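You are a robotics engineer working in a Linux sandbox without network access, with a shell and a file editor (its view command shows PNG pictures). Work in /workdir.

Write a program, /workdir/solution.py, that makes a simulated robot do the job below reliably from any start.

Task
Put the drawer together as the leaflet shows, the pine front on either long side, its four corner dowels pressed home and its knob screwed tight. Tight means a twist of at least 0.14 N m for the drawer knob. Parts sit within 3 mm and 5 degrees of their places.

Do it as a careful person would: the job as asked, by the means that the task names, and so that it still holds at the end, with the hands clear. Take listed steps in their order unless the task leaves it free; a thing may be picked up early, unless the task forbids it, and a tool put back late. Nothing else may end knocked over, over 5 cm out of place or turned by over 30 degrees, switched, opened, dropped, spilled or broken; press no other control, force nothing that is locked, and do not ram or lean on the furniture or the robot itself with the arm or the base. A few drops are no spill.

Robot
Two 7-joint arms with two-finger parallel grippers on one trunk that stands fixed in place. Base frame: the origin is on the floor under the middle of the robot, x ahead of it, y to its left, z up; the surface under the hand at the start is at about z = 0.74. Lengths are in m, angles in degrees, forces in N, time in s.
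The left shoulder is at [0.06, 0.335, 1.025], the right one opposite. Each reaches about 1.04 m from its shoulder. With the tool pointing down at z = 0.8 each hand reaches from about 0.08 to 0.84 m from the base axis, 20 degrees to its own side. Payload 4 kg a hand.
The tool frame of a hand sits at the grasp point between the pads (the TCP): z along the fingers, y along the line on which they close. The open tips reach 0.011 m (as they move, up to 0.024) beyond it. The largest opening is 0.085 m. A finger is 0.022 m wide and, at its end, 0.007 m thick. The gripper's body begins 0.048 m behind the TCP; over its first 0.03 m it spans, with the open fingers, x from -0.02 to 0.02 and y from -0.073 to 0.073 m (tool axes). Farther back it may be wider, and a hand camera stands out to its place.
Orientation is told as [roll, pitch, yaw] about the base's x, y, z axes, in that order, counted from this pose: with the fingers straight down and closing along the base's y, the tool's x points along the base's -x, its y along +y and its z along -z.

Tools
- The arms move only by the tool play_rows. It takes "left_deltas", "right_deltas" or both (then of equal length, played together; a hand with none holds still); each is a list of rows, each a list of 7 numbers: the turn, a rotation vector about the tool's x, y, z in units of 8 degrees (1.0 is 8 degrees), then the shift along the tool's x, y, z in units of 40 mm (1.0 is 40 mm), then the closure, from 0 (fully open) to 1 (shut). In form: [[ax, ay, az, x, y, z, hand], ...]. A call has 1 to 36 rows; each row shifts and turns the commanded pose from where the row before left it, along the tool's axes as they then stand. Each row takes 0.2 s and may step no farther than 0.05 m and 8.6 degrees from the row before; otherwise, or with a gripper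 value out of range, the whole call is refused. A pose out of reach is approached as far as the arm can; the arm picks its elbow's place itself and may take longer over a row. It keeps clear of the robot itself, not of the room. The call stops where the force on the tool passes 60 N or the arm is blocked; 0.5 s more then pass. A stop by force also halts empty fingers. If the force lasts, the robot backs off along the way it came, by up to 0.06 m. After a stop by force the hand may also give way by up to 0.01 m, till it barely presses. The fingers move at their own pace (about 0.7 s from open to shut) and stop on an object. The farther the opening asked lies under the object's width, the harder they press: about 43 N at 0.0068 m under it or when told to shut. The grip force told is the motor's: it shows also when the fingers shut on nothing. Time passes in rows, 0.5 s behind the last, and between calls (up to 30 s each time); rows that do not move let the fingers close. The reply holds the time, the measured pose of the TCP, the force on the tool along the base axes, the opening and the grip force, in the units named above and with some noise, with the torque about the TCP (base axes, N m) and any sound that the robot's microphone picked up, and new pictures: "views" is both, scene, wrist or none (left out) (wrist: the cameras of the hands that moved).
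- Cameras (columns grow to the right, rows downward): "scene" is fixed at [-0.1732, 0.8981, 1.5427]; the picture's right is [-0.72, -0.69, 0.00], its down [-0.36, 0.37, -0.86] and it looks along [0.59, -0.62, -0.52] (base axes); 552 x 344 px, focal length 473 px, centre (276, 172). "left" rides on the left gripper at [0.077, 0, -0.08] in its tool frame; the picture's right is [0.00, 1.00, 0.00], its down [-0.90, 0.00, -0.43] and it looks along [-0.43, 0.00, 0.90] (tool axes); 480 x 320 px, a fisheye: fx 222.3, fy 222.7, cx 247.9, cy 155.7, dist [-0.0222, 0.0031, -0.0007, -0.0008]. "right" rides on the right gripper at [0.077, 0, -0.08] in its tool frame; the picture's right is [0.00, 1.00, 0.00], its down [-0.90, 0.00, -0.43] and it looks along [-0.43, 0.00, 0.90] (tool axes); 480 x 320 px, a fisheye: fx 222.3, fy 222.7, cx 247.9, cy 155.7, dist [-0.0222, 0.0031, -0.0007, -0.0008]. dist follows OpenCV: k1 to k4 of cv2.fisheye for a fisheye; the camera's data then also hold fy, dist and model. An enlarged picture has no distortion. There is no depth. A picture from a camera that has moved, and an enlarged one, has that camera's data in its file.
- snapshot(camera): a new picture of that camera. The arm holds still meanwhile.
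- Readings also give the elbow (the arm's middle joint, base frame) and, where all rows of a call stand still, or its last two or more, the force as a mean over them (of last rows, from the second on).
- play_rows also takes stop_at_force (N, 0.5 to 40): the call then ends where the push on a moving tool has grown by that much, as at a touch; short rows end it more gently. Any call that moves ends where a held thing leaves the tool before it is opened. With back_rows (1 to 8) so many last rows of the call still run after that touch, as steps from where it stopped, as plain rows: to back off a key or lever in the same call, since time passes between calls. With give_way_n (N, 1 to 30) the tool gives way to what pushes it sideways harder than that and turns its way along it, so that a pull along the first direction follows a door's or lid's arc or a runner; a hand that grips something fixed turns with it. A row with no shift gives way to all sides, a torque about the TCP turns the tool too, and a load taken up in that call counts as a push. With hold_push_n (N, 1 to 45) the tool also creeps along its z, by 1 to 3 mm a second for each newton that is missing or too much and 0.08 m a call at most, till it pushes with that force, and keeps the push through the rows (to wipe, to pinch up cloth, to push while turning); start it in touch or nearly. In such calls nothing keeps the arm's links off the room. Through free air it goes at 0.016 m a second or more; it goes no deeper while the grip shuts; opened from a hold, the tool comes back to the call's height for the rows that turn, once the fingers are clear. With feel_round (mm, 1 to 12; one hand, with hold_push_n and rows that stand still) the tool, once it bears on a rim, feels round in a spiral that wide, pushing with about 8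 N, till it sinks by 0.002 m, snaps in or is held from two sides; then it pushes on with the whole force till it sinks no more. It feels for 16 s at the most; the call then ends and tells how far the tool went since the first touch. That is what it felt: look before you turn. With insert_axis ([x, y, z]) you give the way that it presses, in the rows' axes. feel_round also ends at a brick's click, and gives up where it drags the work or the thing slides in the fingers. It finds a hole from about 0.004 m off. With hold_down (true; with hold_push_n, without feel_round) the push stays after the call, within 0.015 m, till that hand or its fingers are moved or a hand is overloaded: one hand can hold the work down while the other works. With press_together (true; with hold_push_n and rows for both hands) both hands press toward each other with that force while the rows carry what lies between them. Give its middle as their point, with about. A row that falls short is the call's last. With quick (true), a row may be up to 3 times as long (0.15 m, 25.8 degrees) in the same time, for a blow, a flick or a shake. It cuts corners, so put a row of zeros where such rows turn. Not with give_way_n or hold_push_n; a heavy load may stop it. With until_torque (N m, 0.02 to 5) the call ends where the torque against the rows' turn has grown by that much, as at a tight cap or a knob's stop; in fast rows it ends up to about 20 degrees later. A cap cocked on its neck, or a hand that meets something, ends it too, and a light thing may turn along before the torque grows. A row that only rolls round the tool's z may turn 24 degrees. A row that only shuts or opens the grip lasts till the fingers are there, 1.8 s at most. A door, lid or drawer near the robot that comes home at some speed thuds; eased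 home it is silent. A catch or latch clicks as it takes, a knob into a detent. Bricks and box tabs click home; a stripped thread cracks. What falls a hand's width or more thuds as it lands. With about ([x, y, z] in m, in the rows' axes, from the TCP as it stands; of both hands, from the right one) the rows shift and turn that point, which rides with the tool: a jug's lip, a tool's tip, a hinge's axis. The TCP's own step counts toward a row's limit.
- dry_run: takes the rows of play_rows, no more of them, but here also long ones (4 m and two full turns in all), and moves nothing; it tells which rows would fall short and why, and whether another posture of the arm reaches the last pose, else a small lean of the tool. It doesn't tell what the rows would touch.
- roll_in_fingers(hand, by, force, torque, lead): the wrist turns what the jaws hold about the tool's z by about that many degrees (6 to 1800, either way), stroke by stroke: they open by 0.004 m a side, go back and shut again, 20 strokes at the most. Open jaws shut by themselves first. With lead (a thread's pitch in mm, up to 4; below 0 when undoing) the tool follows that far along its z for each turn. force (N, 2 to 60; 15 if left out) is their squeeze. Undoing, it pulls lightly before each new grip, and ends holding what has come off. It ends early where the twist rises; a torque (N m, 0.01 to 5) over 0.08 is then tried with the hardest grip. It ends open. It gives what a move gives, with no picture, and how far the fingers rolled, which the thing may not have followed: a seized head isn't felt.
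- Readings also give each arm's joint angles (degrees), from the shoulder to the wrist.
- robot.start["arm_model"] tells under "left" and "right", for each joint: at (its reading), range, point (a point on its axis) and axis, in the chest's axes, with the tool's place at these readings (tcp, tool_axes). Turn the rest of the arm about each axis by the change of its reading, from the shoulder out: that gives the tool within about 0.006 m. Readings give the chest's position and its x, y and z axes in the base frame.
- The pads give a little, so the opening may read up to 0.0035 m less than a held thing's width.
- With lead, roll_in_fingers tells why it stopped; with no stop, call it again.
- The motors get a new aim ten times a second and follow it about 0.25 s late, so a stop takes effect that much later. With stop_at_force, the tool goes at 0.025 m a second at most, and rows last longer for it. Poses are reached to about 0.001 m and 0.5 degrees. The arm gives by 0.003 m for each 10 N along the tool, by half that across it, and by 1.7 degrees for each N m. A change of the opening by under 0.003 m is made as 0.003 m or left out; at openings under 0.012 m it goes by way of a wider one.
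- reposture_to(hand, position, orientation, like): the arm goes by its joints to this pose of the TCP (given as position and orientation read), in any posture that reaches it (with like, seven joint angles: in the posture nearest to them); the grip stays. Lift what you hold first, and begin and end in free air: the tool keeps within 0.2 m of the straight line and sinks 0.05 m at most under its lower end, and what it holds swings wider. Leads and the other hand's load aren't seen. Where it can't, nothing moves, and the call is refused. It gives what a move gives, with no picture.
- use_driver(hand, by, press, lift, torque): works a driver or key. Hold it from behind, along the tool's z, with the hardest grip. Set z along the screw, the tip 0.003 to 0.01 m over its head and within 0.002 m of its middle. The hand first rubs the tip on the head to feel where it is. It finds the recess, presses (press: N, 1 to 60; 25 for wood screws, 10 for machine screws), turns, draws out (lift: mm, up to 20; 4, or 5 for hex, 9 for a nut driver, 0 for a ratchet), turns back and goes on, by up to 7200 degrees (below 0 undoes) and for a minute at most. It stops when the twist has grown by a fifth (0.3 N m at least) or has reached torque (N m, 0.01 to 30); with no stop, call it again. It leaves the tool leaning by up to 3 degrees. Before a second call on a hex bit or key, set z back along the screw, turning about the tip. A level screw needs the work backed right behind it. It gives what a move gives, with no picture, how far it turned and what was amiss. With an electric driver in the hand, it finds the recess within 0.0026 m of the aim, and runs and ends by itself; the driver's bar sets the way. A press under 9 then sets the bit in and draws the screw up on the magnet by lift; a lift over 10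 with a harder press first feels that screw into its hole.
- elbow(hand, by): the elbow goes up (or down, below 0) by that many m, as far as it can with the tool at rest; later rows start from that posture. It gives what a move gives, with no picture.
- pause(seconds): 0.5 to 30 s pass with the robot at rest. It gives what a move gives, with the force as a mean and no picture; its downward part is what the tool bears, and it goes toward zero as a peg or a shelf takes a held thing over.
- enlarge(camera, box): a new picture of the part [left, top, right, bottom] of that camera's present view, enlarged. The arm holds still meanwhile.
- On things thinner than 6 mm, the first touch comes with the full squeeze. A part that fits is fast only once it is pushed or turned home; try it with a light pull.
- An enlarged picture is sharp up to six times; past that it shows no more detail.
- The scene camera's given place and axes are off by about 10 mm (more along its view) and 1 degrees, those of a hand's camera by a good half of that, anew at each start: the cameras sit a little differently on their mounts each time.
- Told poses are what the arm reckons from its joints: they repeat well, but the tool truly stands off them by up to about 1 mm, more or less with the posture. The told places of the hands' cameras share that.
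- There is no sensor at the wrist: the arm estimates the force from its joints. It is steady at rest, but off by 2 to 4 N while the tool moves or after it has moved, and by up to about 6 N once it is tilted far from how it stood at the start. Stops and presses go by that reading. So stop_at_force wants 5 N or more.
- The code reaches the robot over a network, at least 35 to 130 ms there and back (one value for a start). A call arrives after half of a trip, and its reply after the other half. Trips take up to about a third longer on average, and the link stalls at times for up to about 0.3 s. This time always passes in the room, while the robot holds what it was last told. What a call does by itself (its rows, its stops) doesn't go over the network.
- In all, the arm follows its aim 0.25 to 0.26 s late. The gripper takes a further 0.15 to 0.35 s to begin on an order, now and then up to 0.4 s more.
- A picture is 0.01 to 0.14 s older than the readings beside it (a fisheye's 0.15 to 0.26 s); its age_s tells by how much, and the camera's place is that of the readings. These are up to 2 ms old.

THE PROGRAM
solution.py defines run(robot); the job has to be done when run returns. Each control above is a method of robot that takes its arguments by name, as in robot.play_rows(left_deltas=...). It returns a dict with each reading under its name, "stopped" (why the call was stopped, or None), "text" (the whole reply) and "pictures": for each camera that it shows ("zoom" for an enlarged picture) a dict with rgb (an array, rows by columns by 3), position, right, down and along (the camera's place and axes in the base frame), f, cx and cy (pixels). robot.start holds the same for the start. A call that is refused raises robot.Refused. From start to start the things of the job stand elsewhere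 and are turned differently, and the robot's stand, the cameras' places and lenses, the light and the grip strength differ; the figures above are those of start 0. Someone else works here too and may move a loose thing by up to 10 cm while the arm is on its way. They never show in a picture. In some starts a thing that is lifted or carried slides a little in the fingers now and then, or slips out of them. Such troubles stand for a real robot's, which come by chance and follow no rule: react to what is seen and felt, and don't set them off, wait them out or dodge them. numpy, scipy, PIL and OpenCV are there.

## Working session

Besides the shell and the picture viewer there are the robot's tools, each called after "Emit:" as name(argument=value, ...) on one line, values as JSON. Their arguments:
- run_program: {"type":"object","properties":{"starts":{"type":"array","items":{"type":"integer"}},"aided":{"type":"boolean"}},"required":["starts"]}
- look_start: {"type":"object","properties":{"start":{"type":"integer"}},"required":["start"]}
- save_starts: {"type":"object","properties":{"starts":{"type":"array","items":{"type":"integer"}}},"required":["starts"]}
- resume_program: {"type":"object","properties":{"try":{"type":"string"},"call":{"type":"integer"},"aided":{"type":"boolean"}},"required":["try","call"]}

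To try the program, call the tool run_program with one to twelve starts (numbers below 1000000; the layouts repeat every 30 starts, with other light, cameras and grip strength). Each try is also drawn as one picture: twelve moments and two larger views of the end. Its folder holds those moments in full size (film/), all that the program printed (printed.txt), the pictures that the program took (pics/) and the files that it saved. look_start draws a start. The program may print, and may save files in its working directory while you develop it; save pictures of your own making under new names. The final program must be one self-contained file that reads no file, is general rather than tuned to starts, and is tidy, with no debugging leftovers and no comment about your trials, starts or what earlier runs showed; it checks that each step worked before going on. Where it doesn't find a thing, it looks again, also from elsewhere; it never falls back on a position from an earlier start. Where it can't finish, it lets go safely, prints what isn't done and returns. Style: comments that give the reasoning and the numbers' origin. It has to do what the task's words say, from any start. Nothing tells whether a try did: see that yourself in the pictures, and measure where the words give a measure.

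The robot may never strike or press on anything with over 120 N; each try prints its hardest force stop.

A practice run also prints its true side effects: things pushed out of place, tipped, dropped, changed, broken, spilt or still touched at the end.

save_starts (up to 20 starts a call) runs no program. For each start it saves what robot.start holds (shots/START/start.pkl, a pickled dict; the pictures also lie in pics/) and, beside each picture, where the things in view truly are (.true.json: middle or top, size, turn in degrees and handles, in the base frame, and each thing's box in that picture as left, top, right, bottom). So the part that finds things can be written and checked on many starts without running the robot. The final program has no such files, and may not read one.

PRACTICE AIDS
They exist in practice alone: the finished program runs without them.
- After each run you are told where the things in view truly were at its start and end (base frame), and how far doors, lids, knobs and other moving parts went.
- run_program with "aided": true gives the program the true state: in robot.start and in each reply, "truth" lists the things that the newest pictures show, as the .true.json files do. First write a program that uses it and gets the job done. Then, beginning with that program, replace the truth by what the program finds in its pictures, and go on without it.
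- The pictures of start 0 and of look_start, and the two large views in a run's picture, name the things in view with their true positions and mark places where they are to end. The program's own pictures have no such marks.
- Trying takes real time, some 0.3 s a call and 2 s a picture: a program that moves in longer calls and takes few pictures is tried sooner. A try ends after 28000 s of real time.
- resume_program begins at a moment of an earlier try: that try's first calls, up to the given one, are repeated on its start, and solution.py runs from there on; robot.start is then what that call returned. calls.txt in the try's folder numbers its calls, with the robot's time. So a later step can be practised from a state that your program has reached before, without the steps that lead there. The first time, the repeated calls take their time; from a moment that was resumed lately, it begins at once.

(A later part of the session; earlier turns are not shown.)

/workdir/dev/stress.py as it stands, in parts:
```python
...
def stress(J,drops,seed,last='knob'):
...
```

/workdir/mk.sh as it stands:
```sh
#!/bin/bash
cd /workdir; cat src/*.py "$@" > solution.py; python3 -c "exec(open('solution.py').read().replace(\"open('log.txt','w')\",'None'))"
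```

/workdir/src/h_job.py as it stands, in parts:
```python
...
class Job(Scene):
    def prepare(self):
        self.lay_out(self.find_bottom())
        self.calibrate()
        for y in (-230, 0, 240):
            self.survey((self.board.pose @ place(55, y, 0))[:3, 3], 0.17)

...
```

```bash
cd /workdir && head -c 29000 src/h_job.py
```

```text
# ---------------------------------------------------------------- the job

PITCH = 0.8 * MM      # of the knob's thread, from how far it advances in a turn
TIGHT = 0.22          # N m: the 0.14 asked for, and the scatter of the readings


def cheapest(choices):
    return min(choices, key=lambda choice: choice[0], default=None)


class Job(Scene):

    def prepare(self):
        self.lay_out(self.find_bottom())
        self.calibrate()
        for y in (-230, 0, 240):
            self.survey((self.board.pose @ place(55, y, 0))[:3, 3], 0.17)

    def free_spot(self, y=0):
        """On the bare table between the board and the robot."""
        return (self.board.pose @ place(-190, y, -24))[:3, 3]

    # ---- taking

    def fetch(self, part):
        """Gets the part into a hand, in a grip by which it can go in; returns that grip's Choice."""
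        shape, ground = part.shape, self.ground(part)
        here = lying(part, ground)
        # At these tilts a hand's camera sees both what it holds and where that goes.
        there = Station([self.seat(part, part.release) @ twin for twin in shape.twins], ground, {KNOB: 50, DOWEL: 0}.get(shape, 20))
        direct, relay = cheapest(choice for hand in self.hands for choice in rank(hand, shape, [here, there], allowed=fit_for_work(shape))), None
        if not direct or direct.cost > 12:
            spot = self.free_spot() + [0, 0, 0.08]
            relay = cheapest(plan for hand in self.hands for plan in handovers(hand, self.other(hand), shape, here, there, spot))
        if relay and (not direct or relay[0] + 4 < direct.cost):
            _, first, second, pose = relay
            self.pick(part, first)
            self.hand_over(part, first, second, pose)
            return second
        if direct:
            self.pick(part, direct)
            return direct
        self.turn_over(part, here)
        raise Mishap(f"the {part.name} had to be moved for a better grip")

    def turn_over(self, part, here):
        """Takes the part by any grip and lays it on the free table, as handily as that grip allows."""
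        flat = [turn("x", 90), turn("x", 270)]
        attitudes = {DOWEL: [[turn("y", 90)]], KNOB: [[np.eye(4)], [turn("y", 70)], [turn("y", 90)]], TROUGH: [[np.eye(4)], flat]}.get(part.shape, [flat])
        # A hand reaches farther if it leans; a part that stands high enough can be pinched 10 degrees askew.
        tall = np.ptp(corners_of(part)[:, 2]) > 15 * MM and isinstance(part.shape, Blocks)
        askew = here._replace(poses=[part.pose @ turn("x", roll) for roll in (-10, 10)])
        for rests, source in itertools.product(attitudes, [here, askew][:1 + tall]):
            poses = np.array([shift(*self.free_spot(y)) @ turn("z", yaw) @ rest for y in (-90, 90) for yaw in range(0, 360, 30) for rest in rests])
            poses[:, 2, 3] += 3 * MM - here.ground.gap(poses, part.shape.points)
            choice = cheapest(choice for hand in self.hands for choice in rank(hand, part.shape, [source, Station(poses, here.ground, None)], 1, 0.2))
            if choice:
                self.pick(part, choice)
                return self.set_down(choice.hand, choice.tools[1])
        self.shove(part)

    def shove(self, part):
        """Moves a part that no grip can reach out of its corner, with a fingertip."""
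        ground, rest = self.ground(), self.ground(part)
        strokes = list(strokes_into_open(part, rest, self.hands))
        # An open hand can straddle a wall, where a shut one has no room.
        plan = cheapest(plan for hand in self.hands for width in (0.0, 0.07) for plan in shoves(hand, width, part, strokes, ground, rest))
        if not plan:
            raise Mishap(f"there is no room to grip the {part.name}")
        hand = plan.hand
        hand.failures.append(plan.tool)       # should one more shove be needed, it is a different one
        self.travel(hand, up(0.06) @ plan.tool, plan.width)
        roomy = rest.gap(plan.tool, hull_at(plan.width).points, 1)[0] > 0
        self.check(hand, hand.settle(up(0.012 if roomy else 0.055) @ plan.tool))
        hand.go(up(-4 * MM * plan.on_top) @ plan.tool, step=0.004, stop_at_force=6)
        if hand.miss(plan.tool)[0][2] < 2.5 * MM:
            if plan.on_top:     # some 5 N
                hand.go(up(-3 * MM) @ hand.aim, rest=1)
            hand.go(shift(*plan.stroke) @ hand.aim, step=0.004, stop_at_force=10)
            part.pose = shift(*plan.stroke) @ part.pose
        part.lost = True
        hand.withdraw(0.06)

    def reach_for(self, part, choice):
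        hand, goal, before = choice.hand, choice.tools[0], part.middle
        back = way_in(goal)
        self.travel(hand, shift(*0.045 * back) @ goal, choice.width + 2 * choice.spares[0])
        # The part may have been moved since it was last seen.
        self.confirm(part, [self.look(hand, corners_of(part, 0.01))])
        if part.lost or norm(part.middle - before) > 3.5 * MM:
            raise Mishap(f"the {part.name} has moved")
        goal = shift(*part.middle - before) @ goal
        self.check(hand, hand.settle(shift(*0.028 * back) @ goal, 0.1 * choice.spares[0]))
        if hand.go(goal, step=0.004, rest=1, stop_at_force=8) and norm(hand.miss(goal)[0]) > 2 * MM:
            hand.failures.append(goal)
            raise Mishap("the fingers met something")
        self.grasp(hand, part, goal @ inv(choice.grip), choice.width)

    def pick(self, part, choice):
        self.reach_for(part, choice)
        part.seated = False
        self.check(choice.hand, choice.hand.go(up(0.02) @ choice.hand.aim, step=0.01))

    def grasp(self, hand, part, pose, width):
        opening = hand.width
        hand.jaws(0)
        # The pads give by up to 3.5 mm.
        if not -3.6 * MM < hand.width - width < 3 * MM:
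            hand.failures.append(hand.pose)
            hand.jaws(opening)
            raise Mishap(f"the fingers did not get the {part.name}")
        held = inv(hand.pose) @ pose
        across = carry(held, part.shape.points)[:, 1]
        self.loads[hand] = part, shift(y=-(across.min() + across.max()) / 2) @ held       # the jaws centre it

    def hand_over(self, part, first, second, pose):
        giver, taker = first.hand, second.hand
        self.travel(giver, pose @ first.grip)
        self.things()
        self.travel(taker, part.pose @ second.grip @ up(-0.14), second.width + 0.02, yielding=False)
        try:
            for distance in (0.075, 0.045):
                self.check(taker, taker.go(part.pose @ second.grip @ up(-distance), rest=2))
                self.sight(giver, [self.look(hand, corners_of(part, 0.01)) for hand in (taker, giver)])
            goal = part.pose @ second.grip
            if clash(giver.pose, first.width + 0.016, goal, hull_at(taker.width).points, 0.0):
                raise Mishap(f"the {part.name} has shifted too far to be handed over")
            self.check(taker, taker.settle(goal @ up(-0.04), 0.7 * MM))
            self.check(taker, taker.go(goal, step=0.004, rest=1, stop_at_force=10))
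            self.grasp(taker, part, part.pose, second.width)
        except Mishap:
            taker.go(taker.aim @ up(-0.12), step=0.02)
            self.park(taker)
            raise
        del self.loads[giver]
        giver.jaws(first.width + 0.016)
        self.check(giver, giver.go(giver.aim @ up(-0.12), step=0.02))
        self.park(giver)

    def sight(self, hand, views):
        """Measures anew how the part lies in the hand, where it can slide along the pads and pivot between them."""
        part, _ = self.loads[hand]
        others, frame = self.things(part), hand.pose @ up(tips(hand.width) - 0.01)
        self.still_held(hand)
        found = []
        for doubt, starts in (([3, 1.2, 3, 0.7, 2.5, 0.7], 80), ([7, 1.5, 7, 3, 8, 1.5], 400)):
            pose = fit([part], others, views, frame, doubt, starts) @ part.pose
            found.append((evidence([part.at(pose)], others, views)[1], pose))
            if found[-1][0] > 0.65:
                break
        share, pose = max(found, key=lambda result: result[0])
        if share < 0.42:
            raise Mishap(f"the {part.name} is not in the fingers as it should be")
        part.pose, self.loads[hand] = pose, (part, inv(hand.pose) @ pose)

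    @staticmethod
    def still_held(hand, stopped=None):
        if hand.width < 2 * MM or "left the tool" in (stopped or ""):
            raise Mishap(f"the part slipped out of the {hand.name} hand")

    # ---- putting in

    def watch(self, hand, part):
        """Posts the free hand so that its camera sees the part from the side: the working hand's own sees it edge on."""
        other, tool = self.other(hand), hand.aim
        ground = Ground(self.things(), self.board.pose)
        target = (part.middle + self.seat(part)[:3, 3]) / 2
        eyes = [target + distance * toward(azimuth, elevation) for distance in (0.24, 0.29) for azimuth in range(0, 360, 15) for elevation in (30, 40, 50)]
        poses, cost = vantages(other, target, eyes, ground)
        sight = unit((poses @ CAMERA)[:, :3, 3] - target)
        cost += 8 * (1 - abs(sight @ tool[:3, 1])) ** 2 + 3 * norm(poses[:, :3, 3] - other.aim[:3, 3], axis=1)
        if part.shape is KNOB:      # the drawer would hide it
            cost += 20 * np.maximum(0.2 - sight @ self.seat(part)[:3, 2], 0)
        lowered = shift(*self.seat(part)[:3, 3] - part.middle) @ tool
        for pose in poses[np.argsort(cost)[:200]]:
            if not (any(clash(working, OPENING, pose, hull_at(OPENING).points, 0.04) for working in (tool, lowered, up(0.06) @ tool))
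                    or self.course(other, pose, ground, OPENING)[1]):
                return self.travel(other, pose, OPENING, yielding=False, ground=ground)
        hand.failures.append(lowered)
        raise Mishap("there is no place to watch from")

    def close_ups(self, part):
        """Pictures of the part and its seat by both cameras, corrected by what they show of the drawer."""
        points = np.r_[corners_of(part, 0.012), corners_of(part.at(self.seat(part)), 0.022 if isinstance(part.shape, Turned) else 0.012)]
        views = [self.look(hand, points) for hand in self.hands]
        self.follow_drawer(views, shift(*self.seat(part)[:3, 3]), [3, 3, 0.01, 0.01, 0.01, 0.4])
        return self.register(views, self.drawer(), 1.0)

    def put_in(self, part, choice):
        """Brings the held part over its seat, lines it up by sight and lowers it by touch."""
        hand, axis = choice.hand, self.seat(part)[:3, 2]
        twin = inv(self.seat(part, part.release)) @ choice.tools[-1] @ inv(choice.grip)

        def tool(height):
            return self.seat(part, height) @ twin @ inv(self.loads[hand][1])

        def left_to_go():
            return (hand.pose @ self.loads[hand][1] - self.seat(part, part.release))[:3, 3] @ axis

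        # A part may have slid by 6 mm and pivoted by 4 degrees, which is 14 mm at its end.
        self.travel(hand, tool(part.entry + 0.016))
        self.watch(hand, part)
        views = self.close_ups(part)
        self.sight(hand, views)
        if wrong_way_round(part, self.things(part), views):
            raise Mishap(f"the {part.name} is held the wrong way round")
        for _ in range(4):
            for _ in range(4):
                self.check(hand, hand.settle(tool(part.entry + 0.005), 0.7 * MM))
                held = self.loads[hand][1]
                self.sight(hand, self.close_ups(part))
                if np.ptp([carry(pose, part.shape.points[::7]) for pose in (held, self.loads[hand][1])], axis=0).max() < 2 * MM:
                    break
            self.check(hand, hand.settle(tool(part.entry + 0.002), 0.35 * MM))
            for feel in (False, True):
                if feel:
                    self.feel_round(hand, part)
                depth = max(left_to_go(), 0) + 1.5 * MM
                self.still_held(hand, hand.go(shift(*-depth * axis) @ hand.aim, step=0.002, rest=1, stop_at_force=8))
                if left_to_go() > 1.2 * MM:     # it may be home all the same, if it has slid in the fingers
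                    self.sight(hand, self.close_ups(part))
                if left_to_go() < 1.5 * MM:
                    return
            self.check(hand, hand.go(shift(*(part.entry - part.release + 0.005 - left_to_go()) * axis) @ hand.aim, step=0.01))
        hand.failures.append(choice.tools[-1])
        raise Mishap(f"the {part.name} does not go in")

    def feel_round(self, hand, part):
        """The part bears on a rim; it is moved round, lightly pressed, so that it slips in."""
        frame = self.seat(part)[:3, :3]
        if part.shape is KNOB:      # a small circle that ends where it began, since the stud would take the drawer along
            ring = np.r_[[[0, 0, -2]], circle(0.8, -2, 8), circle(1.4, -2.5, 10), [[0, 0, -2]]] * MM
            self.still_held(hand, hand.go(*[shift(*frame @ offset) @ hand.aim for offset in ring]))
        else:
            self.still_held(hand, hand.go(hand.aim, rest=1, hold_push_n=14, feel_round=3, insert_axis=(-frame[:, 2] @ hand.aim[:3, :3]).tolist()))
            hand.aim = hand.pose

    def let_go(self, hand, width):
        self.things()
        del self.loads[hand]
        hand.jaws(width)
        self.check(hand, hand.go(shift(*0.035 * way_in(hand.aim)) @ hand.aim, step=0.012, rest=2))

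    def entered(self, part):
        """Whether the part is on its way into its seat, so that pushing (or turning) alone can bring it home."""
        height = self.height(part)
        return -2.5 * MM < height < part.entry - 2 * MM and self.off_seat(part, part.pose, height) < (3 * MM if isinstance(part.shape, Turned) else 3 * MM + height)

    def inspect(self, part):
        """Measures a part that has been let go over its seat; returns by how much it stands proud."""
        part.pose = self.seat(part, part.release / 2)
        views, others = self.close_ups(part), self.things(part)
        poses = [fit([part.at(pose)], others, views, pose, [1, 0.7, 3, 1, 1.5, 0.5], 40) @ pose
                 for pose in (self.seat(part, height) for height in np.arange(0, part.release + 0.009, 0.008))]
        share, part.pose = max(((evidence([part.at(pose)], others, views)[1], pose) for pose in poses), key=lambda result: result[0])
        if share < 0.42 or not self.entered(part) or (self.height(part) < 4 * MM and self.gapes(part, views)):
            part.lost = True
            raise Mishap(f"the {part.name} is not in its place")
        return carry(inv(self.seat(part)) @ part.pose, part.shape.bounds * [1, 0, 0])[:, 2].max()

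    def presser(self, point):
        """The hand that presses best on `point`, and the pose in which its shut fingertips stand upright there."""
        goals = [(hand, aiming(point + [0, 0, tips(0)], heading(point - hand.shoulder))) for hand in self.hands]
        return cheapest((strain(hand, up(0.02) @ goal) + hand.shunned(goal) + 6 * norm(hand.aim[:3, 3] - point), hand, goal) for hand, goal in goals)[1:]

    def press(self, hand, goal, force):
        """Pushes straight down at `goal`, in steps, until the force is reached or something snaps."""
        self.travel(hand, up(0.008) @ goal, 0.0)
        unloaded, hand.heard = hand.force[2], ""
        hand.go(up(-0.025) @ goal, step=0.002, stop_at_force=8)
        for _ in range(25):
            pushed, off, lag = hand.force[2] - unloaded, hand.miss(goal)[0] * [1, 1, 0], hand.miss(hand.aim)[0][2]
            if pushed > force - 1.5 or "snap" in hand.heard or norm(off) > 7 * MM:
                break
            # The arm gives by 0.3 to 0.9 mm a newton and counts as blocked from 36 mm on; its own push control gets some 7 N farther.
            if lag > 0.03 and pushed < 43 and hand.go(hand.aim, rest=8, hold_push_n=45):
                break
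            # As the arm gives, the fingertips creep outward, which is taken back.
            deeper = np.clip(min(0.35 * MM * (force - pushed), 0.031 - lag), 1.5 * MM, 6 * MM)
            if hand.go(shift(*-off) @ up(-deeper) @ hand.aim, step=0.003, rest=1):
                break
        hand.go(up(0.025) @ goal, step=0.01, rest=2)
        hand.aim = hand.pose

    def push_home(self, part):
        """Presses on the part until it is home: a dowel snaps in over its last millimetre, the others are a loose fit."""
        for _ in range(3):
            if self.inspect(part) < 1.3 * MM and part.shape is not DOWEL:
                return
            top = carry(part.pose, part.shape.points)
            top = top[top[:, 2] > top[:, 2].max() - 0.5 * MM].mean(0)
            hand, goal = self.presser(top + 0.25 * (part.middle - top) * [1, 1, 0])
            # Push fits take up to 45 N, the reading may be 6 N off, and the robot stops at 60 N.
            self.press(hand, goal, 56 if part.shape is DOWEL else 18)
            if "snap" in hand.heard:
                return
            hand.go(hand.aim, width=0.04)
            self.watch(hand, part)
        if self.inspect(part) > (0.6 if part.shape is DOWEL else 2) * MM:
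            part.refusals += 1      # the first time, a better look may show that it is the drawer that has moved
            part.jammed = part.shape is not DOWEL and part.refusals % 2 == 0
            raise Mishap(f"the {part.name} is not home")

    def screw(self, hand, part):
        """Turns the knob by swinging the hand round the stud: 48 mm over the table, the hand cannot lie along it."""
        self.things()
        start, axis, ground, gap = hand.aim, -self.seat(part)[:3, 2], self.ground(part), max(0.0, self.height(part))
        del self.loads[hand]
        self.park(self.other(hand))

        def swung(angle, advance):
            return shift(*advance * axis) @ about(carry(start, RIM_IN_HAND), spin(axis * angle)) @ start

        def limit(sign):
            poses = np.array([swung(sign * angle, gap) for angle in range(4, 45, 4)])
            return sign * 4 * np.cumprod((strain(hand, poses) < 7) & (ground.gap(poses, hull_at(0.035).points) > 0)).sum()

        def sweep(a, b, width):
            """Sets the jaws and swings. The hand keeps a little ahead of the thread, and more so till that has caught."""
            advance = min(turned / 360 * PITCH, gap) + (1.0 if turned < 100 else 0.4) * MM
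            self.check(hand, hand.go(hand.aim, *[swung(angle, advance) for angle in np.linspace(a, b, abs(b - a) // 8 + 2)[1:]], width=width * MM))
            log("   sweep", turned, width, hand.force, hand.readings[hand.name + "_grasp_force"])
            if width < 26 and hand.readings[hand.name + "_grasp_force"] < 4:
                raise Mishap("the knob is not between the fingers")

        low, high, turned, twists = limit(-1), limit(1), 0, [0, 0, 0]
        if high - low < 30:
            hand.failures.append(start)
            raise Mishap("there is no room to turn the knob")
        sweep(0, high, 23.5)
        sweep(high, 0, 33)
        # A swing off the stud's axis would drag the drawer about, so the hand centres itself on the freed knob.
        self.confirm(part, [self.look(hand, corners_of(part, 0.012))])
        if part.lost:
            raise Mishap("the knob has come off")
        log("range", low, high, gap, (carry(part.pose, RIM) - carry(start, RIM_IN_HAND)) * 1e3, (carry(part.pose, RIM) - carry(hand.pose, RIM_IN_HAND)) * 1e3)
        start = shift(*carry(part.pose, RIM) - carry(start, RIM_IN_HAND)) @ start
        sweep(0, low, 33)
        while turned < gap / PITCH * 360:
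            sweep(low, high, 23.5)
            sweep(high, low, 33)
            turned += high - low
        # The pads slip at 0.01 N m for each newton of squeeze, which spares the thread: 20 mm makes some 35 N.
        while np.mean(twists[-3:]) < TIGHT and len(twists) < 18:
            sweep(low, high, 20 if len(twists) < 12 else 0)
            # The reading jumps by 0.15 N m with each move, so the twist is what goes when the fingers open.
            moment, force = hand.moment, hand.force
            hand.jaws(0.033)
            twists.append((hand.moment - moment + np.cross(hand.pose[:3, 3] - carry(hand.pose, RIM_IN_HAND), hand.force - force)) @ axis)
            log("twist", round(twists[-1], 2), hand.force - force)
            sweep(high, low, 33)
        sweep(low, 0, 33)
        self.check(hand, hand.go(shift(*-0.02 * axis) @ hand.aim, step=0.012, rest=2))
        self.watch(hand, part)
        proud = self.inspect(part)
        if proud > 1.5 * MM or np.mean(twists[-3:]) < TIGHT:
            part.jammed = proud > max(gap - 0.7 * MM, 3.5 * MM)       # the thread has not caught
            raise Mishap("the knob is not tight")

    # ---- the whole

    def install(self, part):
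        if part.jammed or not self.entered(part):
            part.jammed = False
            choice = self.fetch(part)
            hand = choice.hand
            self.put_in(part, choice)
            if part.shape is not KNOB:
                self.let_go(hand, choice.width + 2 * choice.spares[-1])
        elif part.shape is KNOB:
            choice = cheapest(choice for hand in self.hands for choice in rank(hand, KNOB, [lying(part, self.ground(part), 45)], allowed=fit_for_work(KNOB)))
            if not choice:
                raise Mishap("there is no room to grip the knob")
            hand = choice.hand
            self.reach_for(part, choice)
        else:
            hand, goal = self.presser(part.middle + [0, 0, 0.05])
            self.travel(hand, goal, 0.04)
            self.watch(hand, part)
        if part.shape is KNOB:
            self.screw(hand, part)
        else:
            self.push_home(part)
        part.pose, part.seated = self.seat(part), True

    def set_down(self, hand, goal):
        """Lowers what the hand holds at `goal` until it touches, and lets go."""
        self.travel(hand, up(0.012) @ goal)
        room = self.ground().gap(hand.aim, hull_at(hand.width + 0.012).points)[0]
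        hand.go(up(-min(0.018, room - MM)) @ hand.aim, step=0.003, stop_at_force=6)
        part = self.loads[hand][0]
        self.let_go(hand, hand.width + 0.012)
        part.lost = True

    def put_aside(self, hand):
        """Sets what the hand holds on the free table, at the attitude that it has."""
        self.things()
        part, held = self.loads[hand]
        poses = np.array([shift(*self.free_spot(y)) @ turn("z", yaw) @ shift(*-part.middle) @ hand.aim for y in (-120, 0, 120) for yaw in range(0, 360, 20)])
        poses[:, 2, 3] += 3 * MM - self.ground().gap(poses, np.r_[carry(held, part.shape.points), hull_at(hand.width + 0.012).points])
        self.set_down(hand, poses[(strain(hand, poses) + 20 * poses[:, 2, 3] + hand.shunned(poses)).argmin()])

    def free_hands(self):
        """Whatever a hand still holds is put aside, or else let go where it is; then the hands rise."""
        self.things()
        for hand in self.hands:
            hand.aim = hand.pose
            if hand in self.loads and hand.width > 2 * MM:
                try:
                    part = self.loads[hand][0]
                    if part.shape is not KNOB or not self.entered(part):
                        self.check(hand, hand.go(shift(*0.02 * self.seat(part)[:3, 2]) @ hand.aim, step=0.01))
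                        self.put_aside(hand)
                except Mishap:
                    if hand.width > 2 * MM:
                        hand.go(up(-0.08) @ hand.aim, step=0.005, stop_at_force=6)
                    self.things()
            if hand in self.loads:
                self.loads.pop(hand)[0].lost = True
                if hand.width > 2 * MM:
                    hand.jaws(hand.width + 0.01)
            if hand.aim[2, 3] < self.bottom.middle[2] + 0.12:
                hand.withdraw(0.06)

    def recover(self, part):
        """Finds out where things lie now: round where the part was, then farther and farther away."""
        self.free_hands()
        self.survey(np.r_[part.middle[:2], self.bottom.middle[2]], 0.11 if isinstance(part.shape, Turned) else 0.15)
        regions = [(self.board.pose @ place(x, y, 0))[:3, 3] for x in (-170, 70) for y in range(-440, 441, 220)]
        for centre in sorted(regions, key=lambda centre: norm(centre - part.middle)):
            if any(other.lost for other in self.parts):
                self.survey(centre, 0.17)

    def assemble(self):
        attempts = dict.fromkeys(self.parts, 0)
        while not all(part.seated for part in self.parts):
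            part = next(part for part in self.parts if not part.seated)
            attempts[part] += 1
            if attempts[part] > 14:
                return
            try:
                if part.lost:
                    raise Mishap(f"the {part.name} has not been found")
                self.install(part)
                if all(other.seated for other in self.parts):
                    self.survey(self.bottom.middle, 0.14)
            except Mishap as mishap:
                print(f"Trying again: {mishap}.")
                try:
                    self.recover(part)
                    attempts[part] += 3 * part.lost
                except Mishap as further:
                    print(f"While looking again: {further}.")


def run(robot):
    job = Job(robot)
    try:
        job.prepare()
        job.assemble()
        job.free_hands()
        for hand in job.hands:
            job.park(hand)
    except Mishap as mishap:
        print(f"Stopped: {mishap}.")
    missing = [part.name for part in job.parts if not part.seated]
    print("Not done: " + ", ".join(missing) + "." if missing else "The drawer is assembled.")
```

```bash
cd /workdir && tail -c +29001 src/h_job.py; echo ------; cat dev/dbg.py; echo -----; cat dev/stress.py; echo ----; cat dev/s1.py; cat dev/ed.py
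```

```text
------

import pickle,os,time,sys,traceback
np.set_printoptions(precision=1,suppress=True,linewidth=220)
LOG=open('log.txt','w'); T0=time.time(); ST=dict(n=0,clock=0,pic=0,truth=[],job=None,dumps=0)
def log(*a):
    print(f"[{ST['n']} {ST['clock']:.0f}s {time.time()-T0:.0f}r]",*a,file=LOG,flush=True)
_call=Hand.call
def call(self,control,**kw):
    j0,p0=self.joints,self.pose; r=_call(self,control,**kw); ST['n']+=1; ST['clock']=r.get('clock',ST['clock'])
    if r.get('truth'): ST['truth']=r['truth']; ST['truths']=(ST.get('truths',[])+[r['truth']])[-5:]
    if r.get('stopped'): log('   stop',self.name,r['stopped'][:75+99*('blocked' in r['stopped'])],'F',self.force,'w',round(self.width*1e3,1))
    for l in r['text'].splitlines():
        if control!='elbow' and ('heard' in l or 'since the first' in l or 'out of reach' in l): log('   ',l.replace('out of reach, approached as far as the arm can','SHORT')[:150],*([self.joints.round()] if 'reach' in l else []))
    if control in('reposture_to',): log('   ',control,self.name,j0.round(),self.joints.round(),dp(self.pose,p0))
    if ST.get('forces') and control=='play_rows': ST['forces'].append(f'{(self.aim[2,3]-self.pose[2,3])*1e3:.0f}/{self.pose[2,3]*1e3:.1f}:{self.force[0]:.0f},{self.force[1]:.0f},{self.force[2]:.0f}')
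    return r
Hand.call=call
def dump(name,**kw):
    pickle.dump(kw,open(name+'.pkl','wb'))
def flat(v):
    return dict(picture=v.picture,camera=v.camera,tool=v.tool,name=v.name,hands=[(h.pose,h.shape.width) for h in v.hands],truth=[])
def dp(a,b):
    return np.r_[(a[:3,3]-b[:3,3])*1e3,spin_of(a@inv(b))]
def desc(P):
    return f"{P[:3,3]*1e3} x{np.round(P[:3,0]*100).astype(int)} z{np.round(P[:3,2]*100).astype(int)}"
def tdesc(h,P):
    s=h.split(P); return f"{h.name} {s[:3]*1e3} lean{s[3:5]} b{s[5+1]:.0f}"
def state(J): return [(t.name,t.pose,getattr(t,'lost',0),getattr(t,'seated',0)) for t in [J.board,J.racks,J.bottom]+J.parts]
def keep(J,tag,views):
    ST['dumps']+=1; n=f"d{ST['dumps']:03d}_{tag}"; dump(n,truths=ST.get('truths'),views=[flat(v) for v in views],state=state(J),hands=[(h.mount,h.bias,h.closure,h.aim) for h in J.hands],loads={h.name:(p.name,H) for h,(p,H) in J.loads.items()}); return n
def wrapm(cls,name,before=None,after=None):
    f=getattr(cls,name)
    def g(self,*a,**k):
        c=before(self,*a,**k) if before else None
        try: r=f(self,*a,**k)
        except Mishap:
            if after: after(self,c,None,*a,**k)
            raise
        if after: after(self,c,r,*a,**k)
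        return r
    setattr(cls,name,g)
_ev=evidence
def evidence(t,o,v):
    r=_ev(t,o,v); ST['ev']=np.round([r[0],r[1]*100]); return r
wrapm(Job,'install',lambda J,p:log('INSTALL',p.name,desc(p.pose)))
wrapm(Job,'recover',lambda J,p:log('RECOVER',p.name,repr(sys.exc_info()[1])))
wrapm(Job,'reach_for',lambda J,p,c:log(' pick',f'cost {c.cost:.1f} w{c.width*1e3:.0f}',np.array(c.spares)*1e3,'grip',desc(c.grip),'|',*[tdesc(c.hand,t) for t in c.tools]))
wrapm(Job,'hand_over',lambda J,p,a,b,P:log(' handover',f'cost {b.cost:.1f}','grip',desc(b.grip),'|',tdesc(a.hand,P@a.grip),tdesc(b.hand,P@b.grip),'|',tdesc(b.hand,b.tools[0])))
wrapm(Job,'grasp',None,lambda J,c,r,h,*a:log('  grasp',round(h.width*1e3,1),h.force))
wrapm(Job,'watch',None,lambda J,c,r,h,p:log('  watch',tdesc(J.other(h),J.other(h).aim)))
wrapm(Job,'sight',lambda J,h,*a:J.loads[h][1],lambda J,c,r,h,v,*a:log('  sight',dp(inv(h.pose)@J.loads[h][0].pose,c),ST['ev'],'rel seat',dp(J.loads[h][0].pose,J.seat(J.loads[h][0]))[:3],keep(J,'sight',v)))
wrapm(Job,'let_go',lambda J,h,w:log('  let go',dp(h.pose@J.loads[h][1],J.seat(J.loads[h][0]))[:3],h.force))
def cu(J,c,r,p): ST['cu']=r
wrapm(Job,'close_ups',None,cu)
wrapm(Job,'inspect',None,lambda J,c,r,p:log('  inspect',r and round(r*1e3,1),dp(p.pose,J.seat(p)),np.round(_ev([p],J.things(p),ST['cu']),2).tolist(),keep(J,'inspect',ST['cu'])))
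wrapm(Job,'press',lambda *a:ST.update(forces=['']),lambda J,c,r,h,*a:log('  pressed',h.heard,*ST.pop('forces'),h.joints.round()))
wrapm(Job,'calibrate',None,lambda J,c,r:log('cal',desc(J.bottom.pose),heading(J.bottom.pose[:3,0]),J.hands[0].bias*1e3))
wrapm(Job,'unwind',lambda J,h:log('  UNWIND',tdesc(h,h.aim),h.joints.round()))
def cf(J,c,r,p,v):
    if p.lost or len(v)==1 or abs(dp(p.pose,c)).max()>1.2 or ST['ev'][1]<68: log('  confirm',p.name,'LOST'*p.lost,dp(p.pose,c),ST['ev'],keep(J,'confirm',v) if p.lost and len(v)==1 else '')
wrapm(Job,'confirm',lambda J,p,v:p.pose,cf)
def sk(J,P,v): return keep(J,'seek',v) if P else None
wrapm(Job,'seek',sk,lambda J,c,r,P,v:[log('  seek',p.name,'NOT FOUND' if p.lost else (desc(p.pose),np.round(_ev([p],J.things(p),v),2).tolist()),c) for p in P])
wrapm(Job,'survey',lambda J,c,*a:log(' survey',c*1e3))
def rg(J,c,r,v,*a):
    d=np.array([dp(b.camera,a.camera) for a,b in zip(v,r)])
    if abs(d[:,:3]).max()>2 or abs(d[:,3:]).max()>.4: log('  register',*d)
wrapm(Job,'register',None,rg)
_ww=wrong_way_round
def wrong_way_round(p,o,v):
    if isinstance(p.shape,Blocks): log('  flips',np.array([e*(s-.5) for e,s in (_ev([p.at(p.pose@f)],o,v) for f in FLIPS)]))
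    return _ww(p,o,v)
wrapm(Job,'set_down',lambda J,h,g:log(' set down',tdesc(h,g)))
_run=run
def run(robot):
    try: _run(robot)
    except Exception: log(traceback.format_exc()); print(traceback.format_exc()[-600:])
    log('END')

def resume(robot,run_,tag,done):
    """a Job with the calibration and state stored by an earlier try"""
    robot.start['pictures']={n:robot.snapshot(camera=n)['pictures'][n] for n in('left','right')}
    J=Job(robot); d=pickle.load(open(glob.glob(f'/workdir/runs/{run_}/{tag}*.pkl')[0],'rb'))
    for t,(n,p,l,s) in zip([J.board,J.racks,J.bottom]+J.parts,d['state']): t.pose=p; t.lost=l; t.seated=s
    for h,(m,b,c,a) in zip(J.hands,d.get('hands',[])): h.mount,h.bias,h.closure,h.aim=m,b,c,a
    for n,(p,H) in d.get('loads',{}).items(): J.loads[J.hands[n=='right']]=([q for q in J.parts if q.name==p][0],H)
    return J,d
import glob
-----
# development harness: drops parts on purpose by opening the jaws on the way
_rows=Hand.rows
def rows(self,goals,step,degrees):
    r,a=_rows(self,goals,step,degrees)
    if ST.get('drop') is not None and len(r)>3:
        k=int(ST['drop']*(len(r)-3)); ST['drop']=None; ST['dropped']=True
        for row in r[k:]: row[6]=float(np.clip(1-(self.width+.012)/OPENING,0,1))
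        del r[k+4:]; del a[k+5:]
    return r,a
Hand.rows=rows
_put=Job.put_in
def put_in(J,p,c):
    if ST['drops'].get(p.name,0)>0:
        ST['drops'][p.name]-=1; ST['drop']=f=ST['rng'].random(); h=c.hand
        twin=inv(J.seat(p,p.release))@c.tools[-1]@inv(c.grip); goal=J.seat(p,p.entry+.016)@twin@inv(J.loads[h][1])
        h.travel(goal,J.course(h,goal,J.ground())[0]); ST['drop']=None
        J.things(); log('DROP',p.name,round(f,2),(p.middle-J.bottom.middle)*1e3); h.jaws(0)
        raise Mishap('dropped')
    return _put(J,p,c)
Job.put_in=put_in
def stress(J,drops,seed,last='knob'):
    ST['drops']=drops; ST['rng']=np.random.default_rng(seed); skipped=[]; tries=dict.fromkeys(J.parts,0); budget={p:7+4*drops.get(p.name,0) for p in J.parts}
    todo=J.parts[:[p.name for p in J.parts].index(last)+1]
    while True:
        p=next((p for p in todo if not p.seated and p not in skipped),None)
        if p is None: break
        tries[p]+=1
        if tries[p]>budget[p]:
            skipped.append(p); log('SKIP',p.name,desc(p.pose),p.lost,keep(J,'skip',[])); print('SKIP',p.name)
            if p.shape not in (DOWEL,SHORT,TROUGH,KNOB): break
            continue
        try:
            if p.lost: raise Mishap('not found')
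            J.install(p)
        except Mishap as m:
            if 'no room' in str(m): tries[p]+=budget[p]/2
            try: J.recover(p); tries[p]+=3*p.lost
            except Mishap as m2: log('FURTHER',m2)
            T=[t for t in ST['truth'] if p.name.split()[0] in t['name']]
            log('  now',p.name,p.lost,(p.middle-J.bottom.middle)*1e3,'truth',[(np.array(t['centre'])-J.bottom.middle).round(3).tolist() for t in T if norm(np.array(t['centre'])-p.middle)<.03 or p.lost])
    J.free_hands()
    for h in J.hands: J.park(h)
    print('left:',[p.name for p in todo if not p.seated])
def guarded(f):
    def g(robot):
        try: f(robot)
        except Exception: log(traceback.format_exc()); print(traceback.format_exc()[-600:])
        log('END')
    return g
----
@guarded
def run(robot):
    J=Job(robot); J.prepare(); seed=int(abs(robot.start['left_position'][0])*1e4)
    stress(J,{f'dowel {n}':2 for n in (1,2,3,4)},seed,'dowel 4')
def sub(f,a,b,n=1):
    s=open(f).read(); assert s.count(a)==n,(f,a,s.count(a)); open(f,'w').write(s.replace(a,b))
def cut(f,a,b,new):
    s=open(f).read(); i=s.index(a); j=s.index(b,i) if b else len(s); open(f,'w').write(s[:i]+new+s[j:])
A,B,C,D,E,F,G,H=['/workdir/src/'+n+'.py' for n in'a_geom b_hand c_shapes d_vision e_plan f_search g_scene h_job'.split()]
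```

```bash
cd /workdir && cat > dev/s2.py <<'EOF'
@guarded
def run(robot):
    J=Job(robot); J.prepare(); seed=int(abs(robot.start['left_position'][0])*1e4)
    stress(J,{'right side':1,'left side':1,'back':1,'front':1},seed,'front')
EOF
./mk.sh dev/dbg.py dev/stress.py dev/s2.py
```

```text
(no output)
```

Emit:
run_program(starts=[45,57], aided=true)

```text
start 45: the program ran to its end; ended at 761 s after 337 calls; force stops 0; side effects: none; picture: runs/042_start45/film.png
truly, at the start (base frame, m): drawer side middle [0.75, 0.225, 0.782], turned -90.0 degrees; drawer side middle [0.75, 0.177, 0.782], turned 90.0 degrees; drawer back middle [0.67, -0.33, 0.782], turned 0.0 degrees; pine drawer front middle [0.67, -0.4, 0.779], turned 0.0 degrees; long divider middle [0.67, -0.25, 0.78], turned 0.0 degrees; long divider middle [0.67, -0.288, 0.78], turned 0.0 degrees; short divider middle [0.585, 0.225, 0.78], turned -90.0 degrees; short divider middle [0.585, 0.187, 0.78], turned -90.0 degrees; short divider middle [0.585, 0.149, 0.78], turned -90.0 degrees; short divider middle [0.585, 0.111, 0.78], turned -90.0 degrees; pencil trough middle [0.791, -0.044, 0.764], turned 96.0 degrees; drawer knob middle [0.545, 0.07, 0.767], turned -90.0 degrees; walnut dowel middle [0.715, 0.122, 0.78], turned -90.0 degrees; walnut dowel middle [0.765, 0.122, 0.78], turned -90.0 degrees; walnut dowel middle [0.715, 0.084, 0.78], turned -90.0 degrees; drawer bottom middle [0.615, -0.09, 0.764], turned -90.0 degrees
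truly, at the end (base frame, m): drawer side middle [0.616, 0.02, 0.788], turned -90.0 degrees; drawer side middle [0.615, -0.198, 0.788], turned 90.0 degrees; drawer back middle [0.679, -0.089, 0.788], turned 90.0 degrees; pine drawer front middle [0.546, -0.089, 0.788], turned -90.0 degrees; long divider middle [0.67, -0.25, 0.78], turned 0.0 degrees; long divider middle [0.67, -0.288, 0.78], turned 0.0 degrees; short divider middle [0.585, 0.225, 0.78], turned -90.0 degrees; short divider middle [0.585, 0.187, 0.78], turned -90.0 degrees; short divider middle [0.585, 0.149, 0.78], turned -90.0 degrees; short divider middle [0.585, 0.111, 0.78], turned -90.0 degrees; pencil trough middle [0.791, -0.044, 0.764], turned 96.0 degrees; drawer knob middle [0.545, 0.07, 0.767], turned -90.0 degrees; walnut dowel middle [0.715, 0.122, 0.78], turned -90.0 degrees; walnut dowel middle [0.765, 0.122, 0.78], turned -90.0 degrees; walnut dowel middle [0.715, 0.084, 0.78], turned -90.0 degrees; walnut dowel middle [0.765, 0.084, 0.78], turned -90.0 degrees
left: []

start 57: the program ran to its end; ended at 897 s after 435 calls; force stops 0; side effects: none; picture: runs/042_start57/film.png
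truly, at the start (base frame, m): drawer side middle [0.75, 0.325, 0.782], turned -90.0 degrees; drawer side middle [0.75, 0.277, 0.782], turned 90.0 degrees; drawer back middle [0.512, -0.001, 0.779], turned 95.0 degrees; pine drawer front middle [0.67, -0.3, 0.779], turned 0.0 degrees; long divider middle [0.67, -0.15, 0.78], turned 0.0 degrees; long divider middle [0.67, -0.188, 0.78], turned 0.0 degrees; short divider middle [0.585, 0.325, 0.78], turned -90.0 degrees; short divider middle [0.585, 0.287, 0.78], turned -90.0 degrees; short divider middle [0.585, 0.249, 0.78], turned -90.0 degrees; short divider middle [0.585, 0.211, 0.78], turned -90.0 degrees; pencil trough middle [0.765, 0.01, 0.764], turned -90.0 degrees; drawer knob middle [0.545, 0.17, 0.767], turned -90.0 degrees; drawer bottom middle [0.615, 0.01, 0.764], turned -90.0 degrees; drawer board middle [0.67, 0.01, 0.756], turned -90.0 degrees
truly, at the end (base frame, m): drawer side middle [0.607, 0.12, 0.788], turned -92.0 degrees; drawer side middle [0.601, -0.098, 0.788], turned 88.0 degrees; drawer back middle [0.668, 0.01, 0.788], turned 88.0 degrees; pine drawer front middle [0.534, 0.014, 0.788], turned -92.0 degrees; long divider middle [0.656, -0.15, 0.78], turned -1.0 degrees; long divider middle [0.655, -0.188, 0.78], turned -1.0 degrees; short divider middle [0.582, 0.327, 0.78], turned -92.0 degrees; short divider middle [0.581, 0.289, 0.78], turned -92.0 degrees; short divider middle [0.58, 0.25, 0.78], turned -91.0 degrees; short divider middle [0.579, 0.213, 0.78], turned -91.0 degrees; pencil trough middle [0.754, 0.007, 0.764], turned -91.0 degrees; drawer knob middle [0.538, 0.173, 0.767], turned -91.0 degrees; walnut dowel middle [0.709, 0.221, 0.78], turned -96.0 degrees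; walnut dowel middle [0.759, 0.219, 0.78], turned -91.0 degrees; walnut dowel middle [0.708, 0.183, 0.78], turned -88.0 degrees; walnut dowel middle [0.758, 0.181, 0.78], turned -91.0 degrees
left: []
```

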